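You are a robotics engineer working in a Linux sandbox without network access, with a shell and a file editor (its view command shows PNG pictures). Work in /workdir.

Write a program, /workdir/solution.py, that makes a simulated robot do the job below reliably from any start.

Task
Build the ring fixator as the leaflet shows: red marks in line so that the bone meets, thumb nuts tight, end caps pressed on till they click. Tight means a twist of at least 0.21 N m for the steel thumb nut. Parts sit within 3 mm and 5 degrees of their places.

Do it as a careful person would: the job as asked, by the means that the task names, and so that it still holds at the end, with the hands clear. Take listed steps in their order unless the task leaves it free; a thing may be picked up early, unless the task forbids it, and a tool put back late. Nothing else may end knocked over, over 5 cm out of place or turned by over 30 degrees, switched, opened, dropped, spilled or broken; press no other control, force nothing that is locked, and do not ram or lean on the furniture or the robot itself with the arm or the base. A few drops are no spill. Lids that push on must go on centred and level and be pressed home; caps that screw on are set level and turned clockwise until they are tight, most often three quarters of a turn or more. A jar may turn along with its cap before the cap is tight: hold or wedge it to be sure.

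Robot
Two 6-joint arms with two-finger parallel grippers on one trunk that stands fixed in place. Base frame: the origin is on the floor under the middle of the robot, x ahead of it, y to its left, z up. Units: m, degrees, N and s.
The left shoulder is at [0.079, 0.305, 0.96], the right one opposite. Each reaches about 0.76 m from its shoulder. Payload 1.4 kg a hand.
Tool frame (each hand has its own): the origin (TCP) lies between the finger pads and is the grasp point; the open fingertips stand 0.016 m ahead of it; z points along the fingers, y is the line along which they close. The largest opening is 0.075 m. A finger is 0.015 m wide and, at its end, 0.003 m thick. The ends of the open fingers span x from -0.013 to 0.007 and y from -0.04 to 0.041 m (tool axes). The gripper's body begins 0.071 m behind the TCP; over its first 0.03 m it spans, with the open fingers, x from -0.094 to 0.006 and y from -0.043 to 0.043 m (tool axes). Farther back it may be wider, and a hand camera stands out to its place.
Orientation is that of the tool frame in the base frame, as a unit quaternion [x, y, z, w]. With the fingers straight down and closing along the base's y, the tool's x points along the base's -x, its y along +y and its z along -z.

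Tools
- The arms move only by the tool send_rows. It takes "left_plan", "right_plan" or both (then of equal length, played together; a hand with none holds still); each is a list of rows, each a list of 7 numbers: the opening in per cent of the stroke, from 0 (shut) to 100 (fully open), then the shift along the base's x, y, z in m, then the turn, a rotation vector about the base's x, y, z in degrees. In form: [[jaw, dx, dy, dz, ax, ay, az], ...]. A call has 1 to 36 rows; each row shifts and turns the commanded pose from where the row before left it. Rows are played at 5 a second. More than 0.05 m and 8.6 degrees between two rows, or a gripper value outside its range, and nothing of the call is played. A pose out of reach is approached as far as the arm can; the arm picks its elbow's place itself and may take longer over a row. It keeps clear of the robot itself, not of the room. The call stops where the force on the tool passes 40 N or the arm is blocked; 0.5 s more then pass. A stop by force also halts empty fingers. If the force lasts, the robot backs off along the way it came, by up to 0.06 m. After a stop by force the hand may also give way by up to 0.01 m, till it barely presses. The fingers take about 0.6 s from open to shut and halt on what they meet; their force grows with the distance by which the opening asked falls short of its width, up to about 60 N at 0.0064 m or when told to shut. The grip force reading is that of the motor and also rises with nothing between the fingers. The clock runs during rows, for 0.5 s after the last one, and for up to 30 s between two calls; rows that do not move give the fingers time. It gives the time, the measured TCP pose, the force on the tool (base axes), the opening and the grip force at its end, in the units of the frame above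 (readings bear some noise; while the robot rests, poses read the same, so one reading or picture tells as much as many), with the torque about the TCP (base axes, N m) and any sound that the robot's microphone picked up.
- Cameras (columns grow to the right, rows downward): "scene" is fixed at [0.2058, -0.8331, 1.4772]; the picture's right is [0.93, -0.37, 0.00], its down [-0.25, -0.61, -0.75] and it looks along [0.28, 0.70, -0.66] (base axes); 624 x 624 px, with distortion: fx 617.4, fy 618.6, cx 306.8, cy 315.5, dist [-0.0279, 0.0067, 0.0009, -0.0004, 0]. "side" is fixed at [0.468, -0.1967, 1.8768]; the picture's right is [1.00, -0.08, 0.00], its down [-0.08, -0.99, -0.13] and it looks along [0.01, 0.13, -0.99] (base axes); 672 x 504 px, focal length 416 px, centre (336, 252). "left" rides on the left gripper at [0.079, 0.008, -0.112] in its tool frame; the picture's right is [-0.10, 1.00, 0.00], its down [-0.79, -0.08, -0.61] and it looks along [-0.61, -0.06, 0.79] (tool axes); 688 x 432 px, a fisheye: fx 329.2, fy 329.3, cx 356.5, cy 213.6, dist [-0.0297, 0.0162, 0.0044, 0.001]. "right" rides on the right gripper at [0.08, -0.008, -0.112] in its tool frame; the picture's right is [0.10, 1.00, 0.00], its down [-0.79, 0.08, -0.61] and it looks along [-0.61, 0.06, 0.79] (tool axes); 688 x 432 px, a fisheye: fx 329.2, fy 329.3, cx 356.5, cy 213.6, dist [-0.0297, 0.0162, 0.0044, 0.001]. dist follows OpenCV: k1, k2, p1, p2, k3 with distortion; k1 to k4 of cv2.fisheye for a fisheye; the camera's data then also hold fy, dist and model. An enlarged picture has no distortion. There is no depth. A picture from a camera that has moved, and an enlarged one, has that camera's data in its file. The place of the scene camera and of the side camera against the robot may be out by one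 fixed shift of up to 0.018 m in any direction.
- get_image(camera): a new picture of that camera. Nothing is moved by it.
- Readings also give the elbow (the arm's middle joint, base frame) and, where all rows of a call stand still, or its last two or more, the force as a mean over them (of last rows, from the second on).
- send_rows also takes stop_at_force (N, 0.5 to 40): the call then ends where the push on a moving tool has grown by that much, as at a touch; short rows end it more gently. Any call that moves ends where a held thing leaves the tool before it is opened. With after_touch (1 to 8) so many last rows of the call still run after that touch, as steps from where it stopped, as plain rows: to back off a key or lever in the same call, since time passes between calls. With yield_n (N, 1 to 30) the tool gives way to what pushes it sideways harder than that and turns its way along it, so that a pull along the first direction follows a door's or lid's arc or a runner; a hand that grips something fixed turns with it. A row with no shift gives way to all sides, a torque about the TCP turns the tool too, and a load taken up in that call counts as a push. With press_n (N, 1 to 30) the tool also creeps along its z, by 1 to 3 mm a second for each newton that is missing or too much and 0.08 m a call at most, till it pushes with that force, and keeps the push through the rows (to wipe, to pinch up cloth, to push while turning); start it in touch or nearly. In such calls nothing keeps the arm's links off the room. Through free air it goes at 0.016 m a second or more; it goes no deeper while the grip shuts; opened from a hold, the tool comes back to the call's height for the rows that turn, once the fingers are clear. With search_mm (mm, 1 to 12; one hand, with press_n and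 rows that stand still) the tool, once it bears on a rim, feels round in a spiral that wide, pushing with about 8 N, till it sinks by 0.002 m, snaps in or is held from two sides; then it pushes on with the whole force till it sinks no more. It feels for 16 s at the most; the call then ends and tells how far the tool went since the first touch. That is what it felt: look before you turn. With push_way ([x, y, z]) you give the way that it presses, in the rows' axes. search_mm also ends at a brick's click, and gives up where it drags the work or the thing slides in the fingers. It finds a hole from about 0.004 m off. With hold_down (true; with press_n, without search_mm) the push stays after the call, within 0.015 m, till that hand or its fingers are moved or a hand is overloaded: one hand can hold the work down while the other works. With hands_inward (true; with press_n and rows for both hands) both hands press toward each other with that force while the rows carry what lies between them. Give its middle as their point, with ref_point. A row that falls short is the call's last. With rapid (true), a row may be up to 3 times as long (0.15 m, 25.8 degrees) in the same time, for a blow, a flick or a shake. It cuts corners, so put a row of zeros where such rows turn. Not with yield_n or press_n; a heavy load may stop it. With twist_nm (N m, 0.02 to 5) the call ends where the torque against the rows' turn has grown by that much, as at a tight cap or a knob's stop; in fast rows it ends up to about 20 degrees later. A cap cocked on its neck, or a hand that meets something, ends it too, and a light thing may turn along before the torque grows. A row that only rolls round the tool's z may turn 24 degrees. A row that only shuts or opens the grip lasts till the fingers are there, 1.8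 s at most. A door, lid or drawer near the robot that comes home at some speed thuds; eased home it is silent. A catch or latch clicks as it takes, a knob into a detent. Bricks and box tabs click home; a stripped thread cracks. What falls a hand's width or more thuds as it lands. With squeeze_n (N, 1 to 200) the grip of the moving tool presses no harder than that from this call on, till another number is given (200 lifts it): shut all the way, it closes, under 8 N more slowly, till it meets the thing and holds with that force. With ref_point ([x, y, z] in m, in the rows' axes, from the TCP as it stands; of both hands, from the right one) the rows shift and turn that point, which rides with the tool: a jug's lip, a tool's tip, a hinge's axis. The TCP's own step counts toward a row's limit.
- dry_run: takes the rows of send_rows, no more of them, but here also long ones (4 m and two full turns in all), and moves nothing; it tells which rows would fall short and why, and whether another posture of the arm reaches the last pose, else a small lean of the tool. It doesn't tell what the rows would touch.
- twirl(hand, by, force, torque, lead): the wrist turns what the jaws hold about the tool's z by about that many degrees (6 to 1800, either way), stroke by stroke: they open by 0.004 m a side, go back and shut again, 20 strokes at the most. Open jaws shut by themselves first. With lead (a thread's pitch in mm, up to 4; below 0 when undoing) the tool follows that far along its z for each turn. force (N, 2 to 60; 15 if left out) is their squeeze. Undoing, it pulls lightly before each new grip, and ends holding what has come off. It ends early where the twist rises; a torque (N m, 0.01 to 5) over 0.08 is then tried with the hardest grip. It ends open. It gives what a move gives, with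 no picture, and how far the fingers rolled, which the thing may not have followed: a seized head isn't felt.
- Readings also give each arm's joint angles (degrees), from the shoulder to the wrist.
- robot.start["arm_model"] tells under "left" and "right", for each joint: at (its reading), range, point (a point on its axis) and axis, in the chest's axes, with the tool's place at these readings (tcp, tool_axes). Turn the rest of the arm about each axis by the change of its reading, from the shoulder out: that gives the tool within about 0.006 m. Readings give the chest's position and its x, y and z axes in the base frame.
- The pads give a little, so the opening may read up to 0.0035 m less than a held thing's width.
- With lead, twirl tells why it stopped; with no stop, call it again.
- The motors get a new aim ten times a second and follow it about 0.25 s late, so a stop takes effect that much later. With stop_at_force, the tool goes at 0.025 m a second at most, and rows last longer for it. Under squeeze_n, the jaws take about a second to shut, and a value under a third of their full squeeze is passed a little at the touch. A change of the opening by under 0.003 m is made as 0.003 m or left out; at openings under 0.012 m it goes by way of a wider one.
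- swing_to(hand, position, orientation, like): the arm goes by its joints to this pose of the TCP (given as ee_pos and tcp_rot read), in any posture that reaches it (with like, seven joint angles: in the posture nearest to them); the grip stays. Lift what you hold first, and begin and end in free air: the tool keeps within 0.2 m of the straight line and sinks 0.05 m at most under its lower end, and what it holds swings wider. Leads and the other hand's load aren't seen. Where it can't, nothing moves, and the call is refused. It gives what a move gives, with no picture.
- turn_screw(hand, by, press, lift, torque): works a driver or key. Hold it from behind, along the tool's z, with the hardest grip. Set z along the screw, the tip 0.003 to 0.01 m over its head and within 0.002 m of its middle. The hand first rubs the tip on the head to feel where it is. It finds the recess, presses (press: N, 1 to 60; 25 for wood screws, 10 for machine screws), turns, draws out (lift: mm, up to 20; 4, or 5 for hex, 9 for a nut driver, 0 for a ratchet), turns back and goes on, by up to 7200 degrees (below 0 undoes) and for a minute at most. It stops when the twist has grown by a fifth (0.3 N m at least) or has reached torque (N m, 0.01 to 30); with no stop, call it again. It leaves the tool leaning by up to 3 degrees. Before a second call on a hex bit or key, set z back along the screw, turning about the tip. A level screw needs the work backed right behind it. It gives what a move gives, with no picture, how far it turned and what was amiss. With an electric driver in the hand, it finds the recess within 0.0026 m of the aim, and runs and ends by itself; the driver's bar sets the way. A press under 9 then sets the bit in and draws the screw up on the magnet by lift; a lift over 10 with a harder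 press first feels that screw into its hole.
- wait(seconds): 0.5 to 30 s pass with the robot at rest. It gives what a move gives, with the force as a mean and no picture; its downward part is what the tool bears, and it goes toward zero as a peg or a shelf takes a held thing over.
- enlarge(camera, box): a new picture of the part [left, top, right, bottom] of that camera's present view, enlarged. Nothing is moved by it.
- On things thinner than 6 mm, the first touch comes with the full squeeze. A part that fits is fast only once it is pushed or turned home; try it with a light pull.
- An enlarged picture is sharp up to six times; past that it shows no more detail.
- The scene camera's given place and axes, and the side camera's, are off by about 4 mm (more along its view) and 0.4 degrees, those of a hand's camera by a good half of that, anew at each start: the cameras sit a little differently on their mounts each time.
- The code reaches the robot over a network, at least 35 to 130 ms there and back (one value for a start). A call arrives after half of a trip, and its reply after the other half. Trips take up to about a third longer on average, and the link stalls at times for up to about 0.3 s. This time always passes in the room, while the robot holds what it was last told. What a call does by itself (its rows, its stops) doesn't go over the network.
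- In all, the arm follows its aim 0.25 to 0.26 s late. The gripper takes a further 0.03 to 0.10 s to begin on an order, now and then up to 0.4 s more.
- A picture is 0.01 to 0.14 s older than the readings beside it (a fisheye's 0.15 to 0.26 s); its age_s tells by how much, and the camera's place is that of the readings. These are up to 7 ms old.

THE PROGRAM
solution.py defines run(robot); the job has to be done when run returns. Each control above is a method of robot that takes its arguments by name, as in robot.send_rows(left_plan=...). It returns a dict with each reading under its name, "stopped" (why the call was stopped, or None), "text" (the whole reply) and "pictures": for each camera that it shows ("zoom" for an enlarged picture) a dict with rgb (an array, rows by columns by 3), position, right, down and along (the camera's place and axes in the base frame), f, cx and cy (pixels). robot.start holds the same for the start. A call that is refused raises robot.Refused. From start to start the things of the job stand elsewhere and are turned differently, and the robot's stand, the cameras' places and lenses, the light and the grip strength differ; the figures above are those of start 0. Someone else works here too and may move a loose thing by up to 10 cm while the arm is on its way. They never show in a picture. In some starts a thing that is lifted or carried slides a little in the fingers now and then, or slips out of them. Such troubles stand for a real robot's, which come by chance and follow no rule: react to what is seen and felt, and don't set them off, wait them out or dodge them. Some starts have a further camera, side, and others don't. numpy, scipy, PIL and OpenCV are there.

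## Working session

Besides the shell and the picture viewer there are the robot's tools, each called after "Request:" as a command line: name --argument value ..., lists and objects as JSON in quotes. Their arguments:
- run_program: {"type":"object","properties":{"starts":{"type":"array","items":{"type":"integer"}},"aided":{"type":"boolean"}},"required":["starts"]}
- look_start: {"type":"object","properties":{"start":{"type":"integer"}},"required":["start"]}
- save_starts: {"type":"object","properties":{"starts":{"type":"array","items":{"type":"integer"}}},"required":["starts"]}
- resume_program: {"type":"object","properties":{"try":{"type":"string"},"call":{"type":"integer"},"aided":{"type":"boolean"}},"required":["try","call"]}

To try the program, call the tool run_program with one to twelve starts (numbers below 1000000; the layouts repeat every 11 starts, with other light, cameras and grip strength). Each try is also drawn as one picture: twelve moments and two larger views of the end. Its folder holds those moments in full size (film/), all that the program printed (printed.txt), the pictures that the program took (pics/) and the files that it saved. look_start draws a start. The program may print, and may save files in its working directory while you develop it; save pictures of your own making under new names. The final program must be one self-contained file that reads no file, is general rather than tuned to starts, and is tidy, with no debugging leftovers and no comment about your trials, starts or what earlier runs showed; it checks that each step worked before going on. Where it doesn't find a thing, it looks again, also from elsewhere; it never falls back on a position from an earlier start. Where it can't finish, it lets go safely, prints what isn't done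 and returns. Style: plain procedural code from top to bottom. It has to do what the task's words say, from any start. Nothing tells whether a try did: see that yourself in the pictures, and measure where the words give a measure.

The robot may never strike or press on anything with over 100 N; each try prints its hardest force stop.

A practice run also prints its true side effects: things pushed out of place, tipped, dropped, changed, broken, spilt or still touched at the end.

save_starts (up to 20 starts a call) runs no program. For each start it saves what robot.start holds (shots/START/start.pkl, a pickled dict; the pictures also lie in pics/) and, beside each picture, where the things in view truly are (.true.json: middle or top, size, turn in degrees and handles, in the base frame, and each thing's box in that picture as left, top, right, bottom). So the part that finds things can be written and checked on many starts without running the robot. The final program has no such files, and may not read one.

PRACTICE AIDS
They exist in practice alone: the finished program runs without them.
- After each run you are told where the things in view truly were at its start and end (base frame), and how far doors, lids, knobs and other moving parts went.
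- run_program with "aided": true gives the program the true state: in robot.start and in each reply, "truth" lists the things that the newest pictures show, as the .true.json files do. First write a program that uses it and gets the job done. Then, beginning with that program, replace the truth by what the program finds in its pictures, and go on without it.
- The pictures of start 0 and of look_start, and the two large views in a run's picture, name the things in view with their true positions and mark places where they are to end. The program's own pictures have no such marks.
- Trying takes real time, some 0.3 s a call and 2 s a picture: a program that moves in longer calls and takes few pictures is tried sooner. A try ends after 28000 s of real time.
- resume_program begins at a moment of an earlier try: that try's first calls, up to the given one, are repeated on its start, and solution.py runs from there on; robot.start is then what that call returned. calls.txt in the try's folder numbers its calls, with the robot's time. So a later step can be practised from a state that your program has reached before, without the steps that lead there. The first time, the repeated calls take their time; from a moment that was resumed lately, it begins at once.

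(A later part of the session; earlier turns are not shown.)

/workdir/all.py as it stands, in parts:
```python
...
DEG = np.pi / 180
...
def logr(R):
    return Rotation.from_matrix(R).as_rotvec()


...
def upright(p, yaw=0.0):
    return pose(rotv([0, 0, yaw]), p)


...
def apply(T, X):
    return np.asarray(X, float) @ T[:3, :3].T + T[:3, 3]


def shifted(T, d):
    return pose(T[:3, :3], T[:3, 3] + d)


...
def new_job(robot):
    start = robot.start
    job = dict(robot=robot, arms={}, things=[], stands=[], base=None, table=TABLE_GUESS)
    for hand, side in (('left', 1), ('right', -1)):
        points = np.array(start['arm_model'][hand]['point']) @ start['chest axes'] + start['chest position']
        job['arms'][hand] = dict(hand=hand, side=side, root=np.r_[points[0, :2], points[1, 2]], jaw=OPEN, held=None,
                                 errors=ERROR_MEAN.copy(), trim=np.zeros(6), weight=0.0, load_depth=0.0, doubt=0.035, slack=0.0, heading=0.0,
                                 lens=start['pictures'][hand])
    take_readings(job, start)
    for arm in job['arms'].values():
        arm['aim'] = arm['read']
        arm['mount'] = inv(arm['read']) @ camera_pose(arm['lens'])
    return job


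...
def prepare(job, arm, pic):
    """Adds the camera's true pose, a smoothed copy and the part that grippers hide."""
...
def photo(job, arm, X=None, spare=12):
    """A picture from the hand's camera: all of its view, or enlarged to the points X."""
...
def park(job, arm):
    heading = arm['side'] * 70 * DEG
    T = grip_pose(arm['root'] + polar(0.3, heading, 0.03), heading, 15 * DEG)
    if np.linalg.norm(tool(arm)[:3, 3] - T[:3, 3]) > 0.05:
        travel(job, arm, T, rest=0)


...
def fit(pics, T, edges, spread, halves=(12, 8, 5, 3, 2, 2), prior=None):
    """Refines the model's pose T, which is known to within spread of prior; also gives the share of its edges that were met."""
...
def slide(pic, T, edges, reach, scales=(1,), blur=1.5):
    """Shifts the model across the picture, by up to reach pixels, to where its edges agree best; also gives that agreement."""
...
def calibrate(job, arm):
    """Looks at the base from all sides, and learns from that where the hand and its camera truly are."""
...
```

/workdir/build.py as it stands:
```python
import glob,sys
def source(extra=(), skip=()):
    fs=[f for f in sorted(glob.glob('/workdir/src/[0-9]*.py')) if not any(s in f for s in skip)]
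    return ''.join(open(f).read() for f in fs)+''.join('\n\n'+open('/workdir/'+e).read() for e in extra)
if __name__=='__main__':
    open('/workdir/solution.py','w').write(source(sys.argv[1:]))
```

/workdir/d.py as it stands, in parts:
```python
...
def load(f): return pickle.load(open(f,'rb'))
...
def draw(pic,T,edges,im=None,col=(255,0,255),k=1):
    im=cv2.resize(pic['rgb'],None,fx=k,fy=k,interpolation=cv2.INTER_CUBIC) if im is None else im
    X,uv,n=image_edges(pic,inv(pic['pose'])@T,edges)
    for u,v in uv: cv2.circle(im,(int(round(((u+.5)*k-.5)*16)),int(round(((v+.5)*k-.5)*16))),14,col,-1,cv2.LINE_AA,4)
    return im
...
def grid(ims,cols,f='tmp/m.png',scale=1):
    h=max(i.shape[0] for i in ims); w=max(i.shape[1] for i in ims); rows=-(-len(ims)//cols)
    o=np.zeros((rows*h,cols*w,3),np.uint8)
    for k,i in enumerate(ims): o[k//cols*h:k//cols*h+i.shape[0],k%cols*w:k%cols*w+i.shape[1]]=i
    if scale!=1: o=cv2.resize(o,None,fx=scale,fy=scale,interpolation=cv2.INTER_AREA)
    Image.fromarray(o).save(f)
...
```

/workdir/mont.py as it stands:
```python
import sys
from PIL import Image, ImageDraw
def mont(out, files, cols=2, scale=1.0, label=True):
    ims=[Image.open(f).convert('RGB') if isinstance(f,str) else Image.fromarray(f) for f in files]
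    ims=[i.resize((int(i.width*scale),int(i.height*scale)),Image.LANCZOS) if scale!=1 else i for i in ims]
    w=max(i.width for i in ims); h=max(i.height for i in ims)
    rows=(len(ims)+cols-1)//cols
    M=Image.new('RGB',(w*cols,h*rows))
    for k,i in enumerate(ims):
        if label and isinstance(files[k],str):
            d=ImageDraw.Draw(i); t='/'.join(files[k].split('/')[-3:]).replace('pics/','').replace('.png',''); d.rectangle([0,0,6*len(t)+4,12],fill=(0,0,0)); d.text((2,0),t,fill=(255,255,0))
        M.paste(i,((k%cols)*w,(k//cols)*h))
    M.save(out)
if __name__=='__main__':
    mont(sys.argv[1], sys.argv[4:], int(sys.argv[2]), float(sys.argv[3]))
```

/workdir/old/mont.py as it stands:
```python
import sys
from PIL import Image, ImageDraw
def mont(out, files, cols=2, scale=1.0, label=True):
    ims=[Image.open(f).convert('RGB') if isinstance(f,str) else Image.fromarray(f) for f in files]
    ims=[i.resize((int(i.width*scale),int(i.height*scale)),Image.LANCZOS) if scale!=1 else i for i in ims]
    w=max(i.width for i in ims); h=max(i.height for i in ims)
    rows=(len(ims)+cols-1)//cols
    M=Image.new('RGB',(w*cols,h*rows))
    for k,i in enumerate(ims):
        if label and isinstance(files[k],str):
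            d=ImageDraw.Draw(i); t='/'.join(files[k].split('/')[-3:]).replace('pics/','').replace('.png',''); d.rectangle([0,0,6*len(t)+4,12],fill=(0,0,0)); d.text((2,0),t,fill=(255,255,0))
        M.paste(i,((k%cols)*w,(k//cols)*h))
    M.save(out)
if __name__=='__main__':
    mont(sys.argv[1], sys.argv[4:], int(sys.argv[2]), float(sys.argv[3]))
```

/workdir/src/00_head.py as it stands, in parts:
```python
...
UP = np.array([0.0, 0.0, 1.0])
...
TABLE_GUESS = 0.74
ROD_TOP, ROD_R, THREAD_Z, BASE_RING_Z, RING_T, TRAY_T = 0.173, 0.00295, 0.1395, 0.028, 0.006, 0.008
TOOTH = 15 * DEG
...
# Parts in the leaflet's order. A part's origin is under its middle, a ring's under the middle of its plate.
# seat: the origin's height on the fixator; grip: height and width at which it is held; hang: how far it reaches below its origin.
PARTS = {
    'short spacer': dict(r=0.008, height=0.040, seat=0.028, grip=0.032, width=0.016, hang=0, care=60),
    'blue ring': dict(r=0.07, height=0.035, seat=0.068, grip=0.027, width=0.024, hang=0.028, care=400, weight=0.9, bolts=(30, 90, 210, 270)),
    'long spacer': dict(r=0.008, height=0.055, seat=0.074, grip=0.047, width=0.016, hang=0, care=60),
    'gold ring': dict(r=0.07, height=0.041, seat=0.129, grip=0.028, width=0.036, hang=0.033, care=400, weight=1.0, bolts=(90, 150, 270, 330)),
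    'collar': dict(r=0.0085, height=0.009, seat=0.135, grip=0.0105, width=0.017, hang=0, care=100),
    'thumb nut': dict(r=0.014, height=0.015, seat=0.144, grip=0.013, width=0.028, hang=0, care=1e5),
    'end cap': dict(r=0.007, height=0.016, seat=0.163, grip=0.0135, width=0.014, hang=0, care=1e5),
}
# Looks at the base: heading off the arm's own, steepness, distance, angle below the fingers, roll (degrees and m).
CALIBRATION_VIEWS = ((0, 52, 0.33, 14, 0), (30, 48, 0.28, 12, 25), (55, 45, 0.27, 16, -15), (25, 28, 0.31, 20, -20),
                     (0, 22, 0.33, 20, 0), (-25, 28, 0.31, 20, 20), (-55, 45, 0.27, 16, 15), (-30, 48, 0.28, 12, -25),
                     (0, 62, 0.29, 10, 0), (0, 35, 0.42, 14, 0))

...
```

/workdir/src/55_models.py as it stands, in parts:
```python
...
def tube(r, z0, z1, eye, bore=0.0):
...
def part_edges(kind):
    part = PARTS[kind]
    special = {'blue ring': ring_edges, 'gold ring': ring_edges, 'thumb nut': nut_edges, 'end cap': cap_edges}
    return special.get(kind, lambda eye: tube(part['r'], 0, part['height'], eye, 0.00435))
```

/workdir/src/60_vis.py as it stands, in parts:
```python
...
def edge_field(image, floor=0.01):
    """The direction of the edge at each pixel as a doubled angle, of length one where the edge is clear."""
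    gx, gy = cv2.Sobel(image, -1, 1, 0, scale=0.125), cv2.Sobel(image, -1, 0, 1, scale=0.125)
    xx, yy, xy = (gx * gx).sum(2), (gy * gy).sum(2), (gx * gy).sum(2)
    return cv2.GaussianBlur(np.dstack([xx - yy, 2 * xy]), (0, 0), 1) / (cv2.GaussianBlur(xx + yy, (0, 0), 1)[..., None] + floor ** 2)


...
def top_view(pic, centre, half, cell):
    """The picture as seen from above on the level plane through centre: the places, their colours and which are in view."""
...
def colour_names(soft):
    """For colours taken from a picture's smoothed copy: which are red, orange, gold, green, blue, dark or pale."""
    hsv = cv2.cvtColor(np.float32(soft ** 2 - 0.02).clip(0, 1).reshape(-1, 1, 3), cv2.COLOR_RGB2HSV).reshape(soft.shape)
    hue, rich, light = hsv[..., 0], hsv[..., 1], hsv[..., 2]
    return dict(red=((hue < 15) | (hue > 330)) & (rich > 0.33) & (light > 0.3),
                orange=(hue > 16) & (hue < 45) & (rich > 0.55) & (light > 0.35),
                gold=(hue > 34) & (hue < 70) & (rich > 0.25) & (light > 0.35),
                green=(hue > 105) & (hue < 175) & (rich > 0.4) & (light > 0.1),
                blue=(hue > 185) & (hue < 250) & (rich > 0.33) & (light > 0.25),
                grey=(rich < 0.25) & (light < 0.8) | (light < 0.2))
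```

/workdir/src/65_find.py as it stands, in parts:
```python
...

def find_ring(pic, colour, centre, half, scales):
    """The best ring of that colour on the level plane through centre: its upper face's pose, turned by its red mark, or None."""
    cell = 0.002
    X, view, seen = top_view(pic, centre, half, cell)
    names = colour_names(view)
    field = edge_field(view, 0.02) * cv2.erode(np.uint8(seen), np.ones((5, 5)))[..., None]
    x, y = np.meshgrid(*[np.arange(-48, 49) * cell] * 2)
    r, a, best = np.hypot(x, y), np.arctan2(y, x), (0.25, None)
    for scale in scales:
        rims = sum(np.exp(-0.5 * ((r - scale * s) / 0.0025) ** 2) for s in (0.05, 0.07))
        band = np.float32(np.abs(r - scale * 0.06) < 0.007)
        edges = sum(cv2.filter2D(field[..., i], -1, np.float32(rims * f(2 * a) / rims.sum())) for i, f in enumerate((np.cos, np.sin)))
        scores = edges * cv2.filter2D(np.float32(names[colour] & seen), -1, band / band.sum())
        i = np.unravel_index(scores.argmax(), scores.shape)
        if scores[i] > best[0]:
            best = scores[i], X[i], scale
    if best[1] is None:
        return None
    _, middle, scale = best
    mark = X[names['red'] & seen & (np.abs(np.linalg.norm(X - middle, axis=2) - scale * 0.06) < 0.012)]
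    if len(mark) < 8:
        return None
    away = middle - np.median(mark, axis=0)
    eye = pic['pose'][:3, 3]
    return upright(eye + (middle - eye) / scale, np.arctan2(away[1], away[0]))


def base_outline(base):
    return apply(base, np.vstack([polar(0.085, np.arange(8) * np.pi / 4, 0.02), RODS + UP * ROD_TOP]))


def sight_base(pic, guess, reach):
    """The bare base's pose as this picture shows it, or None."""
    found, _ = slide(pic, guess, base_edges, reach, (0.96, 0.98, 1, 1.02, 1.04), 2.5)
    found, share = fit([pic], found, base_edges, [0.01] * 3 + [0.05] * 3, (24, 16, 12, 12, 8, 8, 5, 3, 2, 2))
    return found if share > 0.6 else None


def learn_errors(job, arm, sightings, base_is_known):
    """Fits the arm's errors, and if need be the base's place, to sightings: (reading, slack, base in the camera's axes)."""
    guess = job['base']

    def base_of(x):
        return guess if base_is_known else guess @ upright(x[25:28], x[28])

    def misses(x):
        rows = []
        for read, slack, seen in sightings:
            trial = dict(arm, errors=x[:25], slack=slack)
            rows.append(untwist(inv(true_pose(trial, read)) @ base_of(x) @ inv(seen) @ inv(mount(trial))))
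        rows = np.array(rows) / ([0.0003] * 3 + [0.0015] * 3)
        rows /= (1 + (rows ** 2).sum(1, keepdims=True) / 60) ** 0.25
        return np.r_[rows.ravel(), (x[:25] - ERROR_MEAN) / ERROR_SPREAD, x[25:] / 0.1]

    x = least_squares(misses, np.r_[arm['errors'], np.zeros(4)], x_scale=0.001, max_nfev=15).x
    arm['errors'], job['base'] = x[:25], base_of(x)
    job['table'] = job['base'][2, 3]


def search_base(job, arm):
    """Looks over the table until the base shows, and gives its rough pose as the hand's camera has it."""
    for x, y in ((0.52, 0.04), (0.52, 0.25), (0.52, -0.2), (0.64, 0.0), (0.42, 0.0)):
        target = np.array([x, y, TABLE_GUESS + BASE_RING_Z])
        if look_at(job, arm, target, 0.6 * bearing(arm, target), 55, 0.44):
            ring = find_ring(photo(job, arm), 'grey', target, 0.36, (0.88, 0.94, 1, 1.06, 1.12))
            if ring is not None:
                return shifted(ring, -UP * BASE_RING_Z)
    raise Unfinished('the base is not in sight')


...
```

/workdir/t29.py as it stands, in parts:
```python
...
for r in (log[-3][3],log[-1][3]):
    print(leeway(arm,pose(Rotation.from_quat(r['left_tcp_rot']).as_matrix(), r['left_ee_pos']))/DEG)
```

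```bash
cd /workdir; cat >> d.py <<'EOF'
class Replay:
    """Plays a try's replies back, whatever is asked."""
    Refused=KeyError
    def __init__(s,run):
        s.run=run; s.log=load(run+'/log.pkl'); s.i=0
        s.files=sorted(f for f in glob.glob(run+'/pics/*.png') if not os.path.basename(f).startswith('000')); s.k=0
        s.start=load(run+'/start.pkl') if os.path.exists(run+'/start.pkl') else None
    def pic(s,f):
        p={k:(np.array(v) if isinstance(v,list) else v) for k,v in json.load(open(f[:-4]+'.json')).items()}
        p['rgb']=np.array(Image.open(f).convert('RGB')); return p
    def __getattr__(s,name):
        def call(**kw):
            n,nm,k,r=s.log[s.i]; s.i+=1
            assert nm==name,(n,nm,name)
            r=dict(r)
            if name in('get_image','enlarge'):
                f=s.files[s.k]; s.k+=1; r['pictures']={os.path.basename(f)[4:-4]:s.pic(f)}
            return r
        return call
EOF
cat > t35.py <<'EOF'
from d import *
import d
r=Replay('runs/025_start24'); r.start=load('shots/2/start.pkl')
for h in('left','right'): r.start['pictures'][h]=r.pic('runs/025_start24/pics/000_%s.png'%h)
print(r.start['left_ee_pos'],r.log[0][3]['left_ee_pos'])
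job=new_job(r); L,R=job['arms']['left'],job['arms']['right']
ims=[]
def sb(pic,guess,reach):
    f0,sc=slide(pic,guess,base_edges,reach,(0.96,0.98,1,1.02,1.04),2.5)
    found,share=fit([pic],f0,base_edges,[0.01]*3+[0.05]*3,(24,16,12,12,8,8,5,3,2,2))
    print(round(sc,2),round(share,2),guess[:3,3],found[:3,3],logr(found[:3,:3])/DEG)
    ims.append(draw(pic,found,base_edges,draw(pic,guess,base_edges,col=(0,255,0))))
    return found if share>0.6 else None
d.sight_base=sb
try:
    park(job,R); calibrate(job,L)
except Exception as e: print(repr(e))
print(L['errors'][:6]/DEG)
grid(ims[:6],3,scale=0.8)
EOF
python3 t35.py
```

```text
[0.301, 0.3935, 0.9592] [0.3004, 0.3934, 0.9591]
0.26 0.45 [ 0.6017 -0.0824  0.6947] [ 0.5899 -0.0699  0.7264] [ 0.2579 -4.0237 -3.4407]
0.28 0.48 [ 0.6003 -0.0759  0.7067] [ 0.5945 -0.0746  0.7277] [ 0.4541 -3.5855 -3.6161]
0.26 0.41 [ 0.6077 -0.0564  0.6947] [ 0.5988 -0.0615  0.717 ] [ 1.8963 -4.4422 -4.039 ]
0.24 0.26 [ 0.6057 -0.0584  0.6947] [ 0.5946 -0.0585  0.7111] [ 0.7261 -0.4351 -5.8663]
0.28 0.34 [ 0.6051 -0.0765  0.7132] [ 0.5964 -0.068   0.7274] [ 0.3924 -1.5381 -5.8762]
0.26 0.39 [ 0.589  -0.0897  0.7059] [ 0.5908 -0.0758  0.728 ] [-0.676  -3.5144 -6.8848]
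0.2 0.27 [ 0.5777 -0.0824  0.6947] [ 0.5846 -0.0795  0.7237] [-2.1106 -1.521   2.1761]
0.4 0.9 [ 0.5837 -0.0689  0.7176] [ 0.577  -0.0592  0.735 ] [ 1.4135 -1.97   -6.3873]
0.58 0.89 [ 0.5698 -0.0639  0.7341] [ 0.5719 -0.0634  0.734 ] [ 0.5285  0.2393 -3.4867]
0.58 0.85 [ 0.5738 -0.0628  0.7371] [ 0.5734 -0.0629  0.7366] [ 0.1982  0.0328 -0.5165]
Unfinished('the base could not be seen well enough')
[-0.0054 -0.3067  0.1043  0.5742 -0.0359 -6.7846]
```

View /workdir/tmp/m.png

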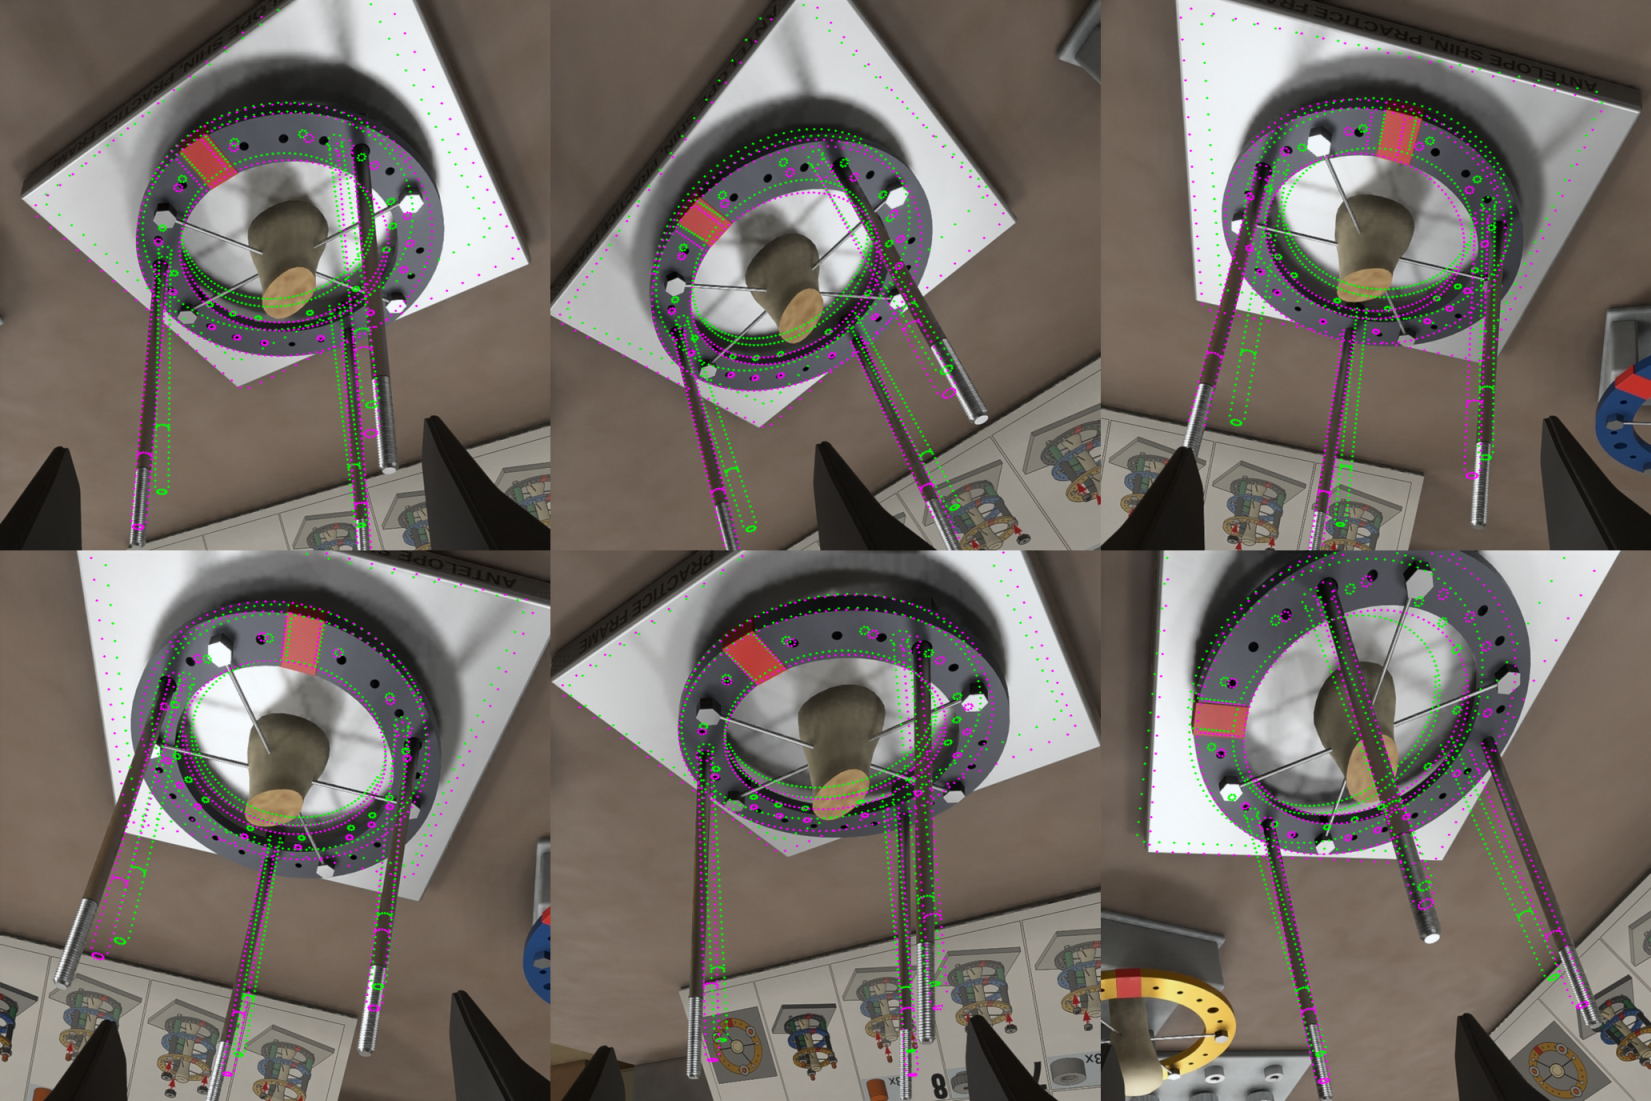

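```bash
cd /workdir; python3 mont.py tmp/m.png 4 0.6 runs/025_start22/p_l0*.png runs/025_start22/p_r0*.png runs/025_start28/p_l1*.png  runs/025_start28/p_r1*.png
```

```text
(no output)
```

View /workdir/tmp/m.png

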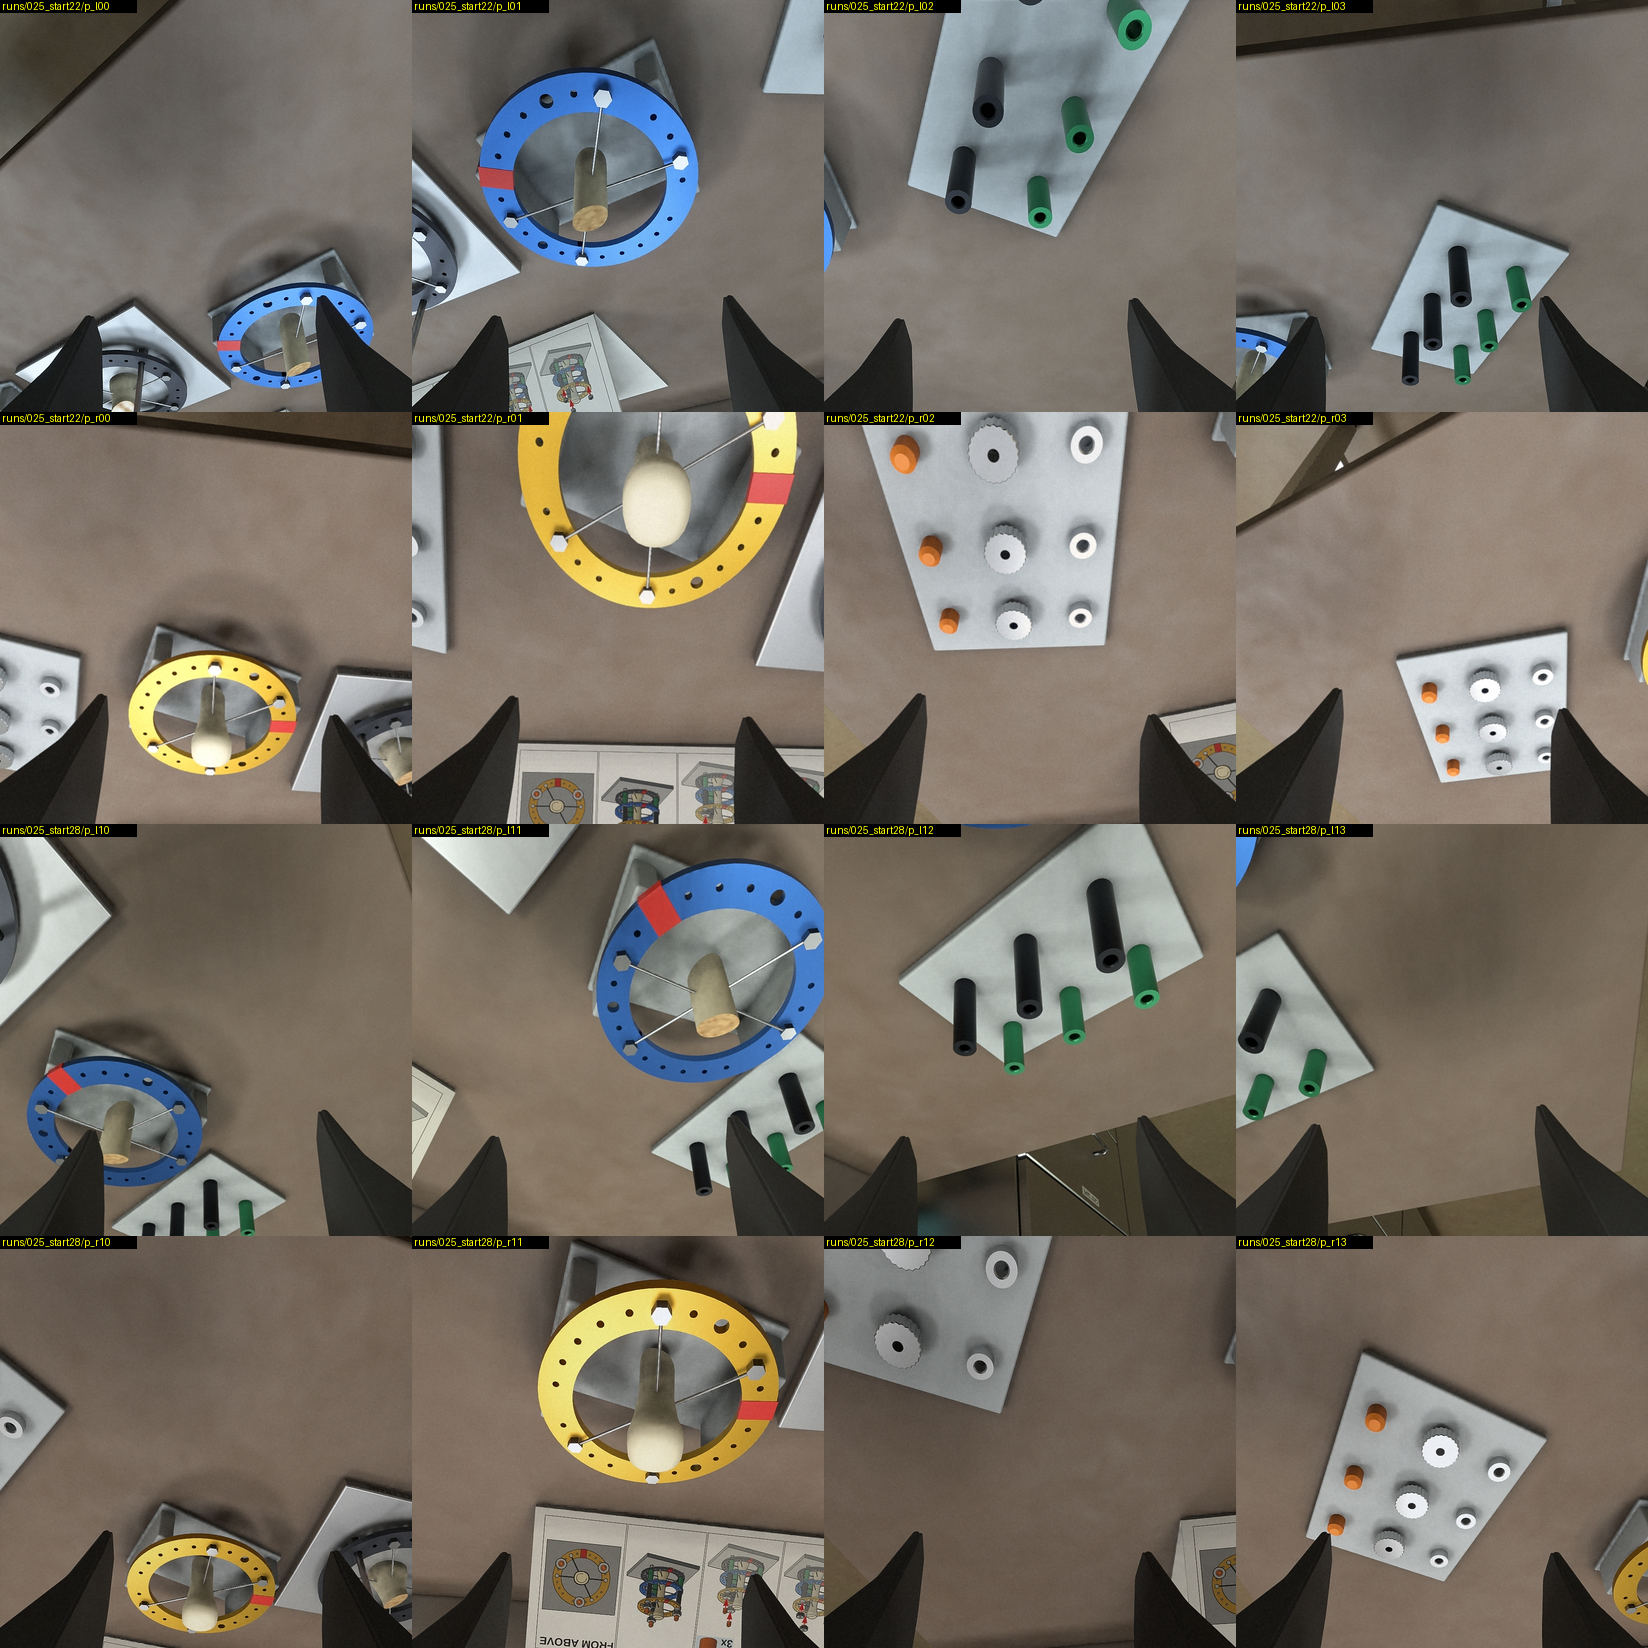

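```bash
cd /workdir; python3 - <<'EOF'
import pickle,json,glob
L=pickle.load(open('runs/025_start22/log.pkl','rb'))
seen={}
for n,name,kw,r in L:
    for t in r.get('truth',[]): seen[(t['name'],tuple(round(c,2) for c in t['centre']))]=t
for k,t in seen.items(): print({a:b for a,b in t.items() if a not in('box','boxes')})
EOF
```

```text
{'name': 'fixator base', 'centre': [0.533, -0.1, 0.826], 'size': [0.18, 0.17, 0.173], 'yaw': -90.0, 'tilt': 0, 'foot_top_z': [0.74, 0.913]}
{'name': 'blue fixator ring', 'centre': [0.548, 0.1, 0.788], 'size': [0.14, 0.139, 0.063], 'yaw': -35.0, 'tilt': 0, 'foot_top_z': [0.757, 0.82]}
{'name': 'gold fixator ring', 'centre': [0.484, -0.293, 0.786], 'size': [0.14, 0.139, 0.074], 'yaw': -177.0, 'tilt': 0, 'foot_top_z': [0.749, 0.823]}
{'name': 'long spacer', 'centre': [0.448, 0.313, 0.775], 'size': [0.016, 0.016, 0.055], 'yaw': -118.0, 'tilt': 0, 'foot_top_z': [0.748, 0.803]}
{'name': 'short spacer', 'centre': [0.473, 0.361, 0.768], 'size': [0.016, 0.016, 0.04], 'yaw': -118.0, 'tilt': 0, 'foot_top_z': [0.748, 0.788]}
{'name': 'steel collar', 'centre': [0.488, -0.435, 0.752], 'size': [0.017, 0.017, 0.009], 'yaw': -102.0, 'tilt': 0, 'foot_top_z': [0.748, 0.757]}
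{'name': 'long spacer', 'centre': [0.496, 0.287, 0.775], 'size': [0.016, 0.016, 0.055], 'yaw': -118.0, 'tilt': 0, 'foot_top_z': [0.748, 0.803]}
{'name': 'short spacer', 'centre': [0.522, 0.335, 0.768], 'size': [0.016, 0.016, 0.04], 'yaw': -118.0, 'tilt': 0, 'foot_top_z': [0.748, 0.788]}
{'name': 'steel collar', 'centre': [0.542, -0.446, 0.752], 'size': [0.017, 0.017, 0.009], 'yaw': -102.0, 'tilt': 0, 'foot_top_z': [0.748, 0.757]}
{'name': 'long spacer', 'centre': [0.545, 0.261, 0.775], 'size': [0.016, 0.016, 0.055], 'yaw': -118.0, 'tilt': 0, 'foot_top_z': [0.748, 0.803]}
{'name': 'short spacer', 'centre': [0.57, 0.31, 0.768], 'size': [0.016, 0.016, 0.04], 'yaw': -118.0, 'tilt': 0, 'foot_top_z': [0.748, 0.788]}
{'name': 'steel collar', 'centre': [0.596, -0.457, 0.752], 'size': [0.017, 0.017, 0.009], 'yaw': -102.0, 'tilt': 0, 'foot_top_z': [0.748, 0.757]}
{'name': 'steel thumb nut', 'centre': [0.478, -0.484, 0.755], 'size': [0.028, 0.028, 0.015], 'yaw': -102.0, 'tilt': 0, 'foot_top_z': [0.748, 0.763]}
{'name': 'end cap', 'centre': [0.468, -0.533, 0.756], 'size': [0.014, 0.014, 0.016], 'yaw': -102.0, 'tilt': 0, 'foot_top_z': [0.748, 0.764]}
{'name': 'steel thumb nut', 'centre': [0.532, -0.495, 0.755], 'size': [0.028, 0.028, 0.015], 'yaw': -102.0, 'tilt': 0, 'foot_top_z': [0.748, 0.763]}
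{'name': 'end cap', 'centre': [0.522, -0.544, 0.756], 'size': [0.014, 0.014, 0.016], 'yaw': -102.0, 'tilt': 0, 'foot_top_z': [0.748, 0.764]}
```

```bash
cd /workdir; python3 - <<'EOF'
import re
p='src/00_head.py'; s=open(p).read()
old=s[s.index("# seat: the origin's"):s.index("# Looks at the base")]
new='''# seat: the origin's height on the fixator; grip: height and width at which it is held; hang: how far it reaches below its
# origin; care: how much is made of guiding it right down to its seat.
PARTS = {
    'short spacer': dict(colour='green', r=0.008, bore=0.00435, height=0.040, seat=0.028, grip=0.032, width=0.016, hang=0, care=60),
    'blue ring': dict(colour='blue', r=0.07, height=0.035, seat=0.068, grip=0.027, width=0.024, hang=0.028, care=400, weight=0.9,
                      bolts=(30, 90, 210, 270)),
    'long spacer': dict(colour='dark', r=0.008, bore=0.00435, height=0.055, seat=0.074, grip=0.047, width=0.016, hang=0, care=60),
    'gold ring': dict(colour='gold', r=0.07, height=0.041, seat=0.129, grip=0.028, width=0.036, hang=0.033, care=400, weight=1.0,
                      bolts=(90, 150, 270, 330)),
    'collar': dict(colour='pale', r=0.0085, bore=0.00435, height=0.009, seat=0.135, grip=0.0105, width=0.017, hang=0, care=100),
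    'thumb nut': dict(colour='pale', r=0.014, bore=0.00316, height=0.015, seat=0.144, grip=0.013, width=0.028, hang=0, care=1e5),
    'end cap': dict(colour='orange', r=0.007, bore=0, height=0.016, seat=0.163, grip=0.0135, width=0.014, hang=0, care=1e5),
}
'''
s=s.replace(old,new)
s=s.replace("ROD_TOP, ROD_R, THREAD_Z, BASE_RING_Z, RING_T, TRAY_T = 0.173, 0.00295, 0.1395, 0.028, 0.006, 0.008","ROD_TOP, ROD_R, THREAD_Z, BASE_RING_Z, RING_T, TRAY_T, STAND_TOP = 0.173, 0.00295, 0.1395, 0.028, 0.006, 0.008, 0.0435")
open(p,'w').write(s)
p='src/55_models.py'; s=open(p).read()
s=s.replace("tube(part['r'], 0, part['height'], eye, 0.00435))","tube(part['r'], 0, part['height'], eye, part['bore']))")
open(p,'w').write(s)
p='src/60_vis.py'; s=open(p).read()
s=s.replace('''which are red, orange, gold, green, blue, dark or pale."""''','''which of them go by which name."""''')
s=s.replace('''                grey=(rich < 0.25) & (light < 0.8) | (light < 0.2))''','''                grey=(rich < 0.25) & (light < 0.8) | (light < 0.2),
                dark=(rich < 0.45) & (light < 0.4) | (light < 0.12),
                pale=(rich < 0.25) & (light > 0.25))''')
open(p,'w').write(s)
p='src/65_find.py'; s=open(p).read()
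a=s.index("def find_ring("); b=s.index("def base_outline")
s=s[:a]+'''def round_scores(field, colour, cell, radii, band):
    """At each place of a top view: how well circles of these radii meet its edges, times the colour's share of the band between two radii."""
    x, y = np.meshgrid(*[np.arange(-(n := int(max(radii) / cell) + 5), n + 1) * cell] * 2)
    r, a = np.hypot(x, y), np.arctan2(y, x)
    rims = sum(np.exp(-0.5 * ((r - s) / (1.25 * cell)) ** 2) for s in radii)
    band = np.float32((r >= band[0]) & (r < band[1]))
    edges = sum(cv2.filter2D(field[..., i], -1, np.float32(rims * f(2 * a) / rims.sum())) for i, f in enumerate((np.cos, np.sin)))
    return edges * cv2.filter2D(np.float32(colour), -1, band / band.sum())


def ring_guesses(pic, colour, centre, half, scales):
    """For each scale, the best ring of that colour on the level plane through centre: its upper face's pose, turned by its red mark."""
    X, view, seen = top_view(pic, centre, half, 0.002)
    names, eye, guesses = colour_names(view), pic['pose'][:3, 3], []
    field = edge_field(view, 0.02) * cv2.erode(np.uint8(seen), np.ones((5, 5)))[..., None]
    for scale in scales:
        scores = round_scores(field, names[colour] & seen, 0.002, (0.05 * scale, 0.07 * scale), (0.06 * scale - 0.007, 0.06 * scale + 0.007))
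        middle = X[np.unravel_index(scores.argmax(), scores.shape)]
        mark = X[names['red'] & seen & (np.abs(np.linalg.norm(X - middle, axis=2) - scale * 0.06) < 0.012)]
        if scores.max() > 0.2 and len(mark) >= 8:
            away = middle - np.median(mark, axis=0)
            guesses.append((scores.max(), upright(eye + (middle - eye) / scale, np.arctan2(away[1], away[0]))))
    return [T for _, T in sorted(guesses, key=lambda guess: -guess[0])]


'''+s[b:]
a=s.index("def sight_base("); b=s.index("def learn_errors")
s=s[:a]+'''def sight_base(pic, guesses):
    """The bare base's pose as this picture shows it, or None."""
    best = None, 0.6
    for guess in guesses:
        found, _ = slide(pic, guess, base_edges, 50, (0.96, 0.98, 1, 1.02, 1.04), 2.5)
        best = max(best, fit([pic], found, base_edges, [0.01] * 3 + [0.05] * 3, (24, 16, 12, 12, 8, 8, 5, 3, 2, 2)), key=lambda found: found[1])
        if best[1] > 0.8:
            break
    return best[0]


def base_guesses(pic, near, half):
    rings = ring_guesses(pic, 'grey', np.r_[near[:2], TABLE_GUESS + BASE_RING_Z], half, (0.88, 0.92, 0.96, 1, 1.04, 1.08, 1.12))
    return [shifted(ring, -UP * BASE_RING_Z) for ring in rings]


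'''+s[b:]
s=s.replace('''            ring = find_ring(photo(job, arm), 'grey', target, 0.36, (0.88, 0.94, 1, 1.06, 1.12))
            if ring is not None:
                return shifted(ring, -UP * BASE_RING_Z)
''','''            guesses = base_guesses(photo(job, arm), target, 0.36)
            if guesses:
                return min(guesses, key=lambda T: abs(T[2, 3] - TABLE_GUESS))
''')
s=s.replace('''        guess = job['base']
        if len(sightings) < 2:
            ring = find_ring(photo(job, arm), 'grey', apply(guess, UP * BASE_RING_Z), 0.16, (0.92, 0.96, 1, 1.04, 1.08))
            guess = guess if ring is None else shifted(ring, -UP * BASE_RING_Z)
        pic = photo(job, arm, base_outline(guess))
        found = sight_base(pic, guess, 50)
''','''        guesses = (base_guesses(photo(job, arm), target, 0.16) if len(sightings) < 2 else []) + [job['base']]
        pic = photo(job, arm, base_outline(guesses[0]))
        found = sight_base(pic, guesses)
''')
open(p,'w').write(s)
EOF
cat > t35.py <<'EOF'
from d import *
import d
r=Replay('runs/025_start24'); r.start=load('shots/2/start.pkl')
for h in('left','right'): r.start['pictures'][h]=r.pic('runs/025_start24/pics/000_%s.png'%h)
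job=new_job(r); L,R=job['arms']['left'],job['arms']['right']
r.get_image if 0 else 0
pic=prepare(job,L,r.pic('runs/025_start24/pics/004_left.png'))
print([T[:3,3] for T in base_guesses(pic,np.array([.52,.04,0]),0.36)])
ims=[]
for a,b in (('006','007'),('009','010'),('013','014'),('016','017'),('019','020'),('023','024'),('026','027')):
    pic=prepare(job,L,r.pic('runs/025_start24/pics/%s_left.png'%a)); t=time.time()
    G=base_guesses(pic,np.array([.58,-.06,0]),0.16); print([T[2,3].round(3) for T in G])
    pic=prepare(job,L,r.pic('runs/025_start24/pics/%s_zoom.png'%b))
    T=sight_base(pic,G); print(None if T is None else (T[:3,3],logr(T[:3,:3])/DEG),time.time()-t)
EOF
python3 t35.py
```

```text
[array([ 0.5668, -0.0786,  0.7262]), array([ 0.5755, -0.0846,  0.6947]), array([ 0.5612, -0.0771,  0.7111]), array([ 0.556, -0.07 ,  0.74 ]), array([ 0.5441, -0.064 ,  0.7528]), array([ 0.5182, -0.0547,  0.7646]), array([ 0.5103, -0.0514,  0.7756])]
[np.float64(0.74), np.float64(0.73), np.float64(0.75), np.float64(0.706), np.float64(0.718), np.float64(0.767)]
(array([ 0.5809, -0.0633,  0.7382]), array([ 2.0935, -1.8223, -6.3317])) 0.3468341827392578
[np.float64(0.74), np.float64(0.75), np.float64(0.729), np.float64(0.703), np.float64(0.717), np.float64(0.76), np.float64(0.769)]
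(array([ 0.5835, -0.0693,  0.7406]), array([ 1.877 , -1.1699, -6.4932])) 0.2921011447906494
[np.float64(0.74), np.float64(0.73), np.float64(0.749), np.float64(0.719), np.float64(0.706), np.float64(0.758), np.float64(0.766)]
(array([ 0.5785, -0.0577,  0.737 ]), array([ 2.8304, -0.1076, -5.9307])) 0.30637049674987793
[np.float64(0.74), np.float64(0.73), np.float64(0.707), np.float64(0.749), np.float64(0.719), np.float64(0.758), np.float64(0.766)]
(array([ 0.5785, -0.0544,  0.7367]), array([ 3.1384, -0.6503, -5.7707])) 0.2648005485534668
[np.float64(0.74), np.float64(0.748), np.float64(0.731), np.float64(0.722), np.float64(0.755), np.float64(0.712), np.float64(0.762)]
(array([ 0.5865, -0.0559,  0.7414]), array([ 3.5782, -2.9356, -4.7501])) 0.2967061996459961
[np.float64(0.74), np.float64(0.73), np.float64(0.75), np.float64(0.706), np.float64(0.719), np.float64(0.758)]
(array([ 0.5875, -0.0646,  0.7405]), array([ 1.546 , -3.3406, -5.7623])) 0.595024824142456
[]
None 0.11400651931762695
```

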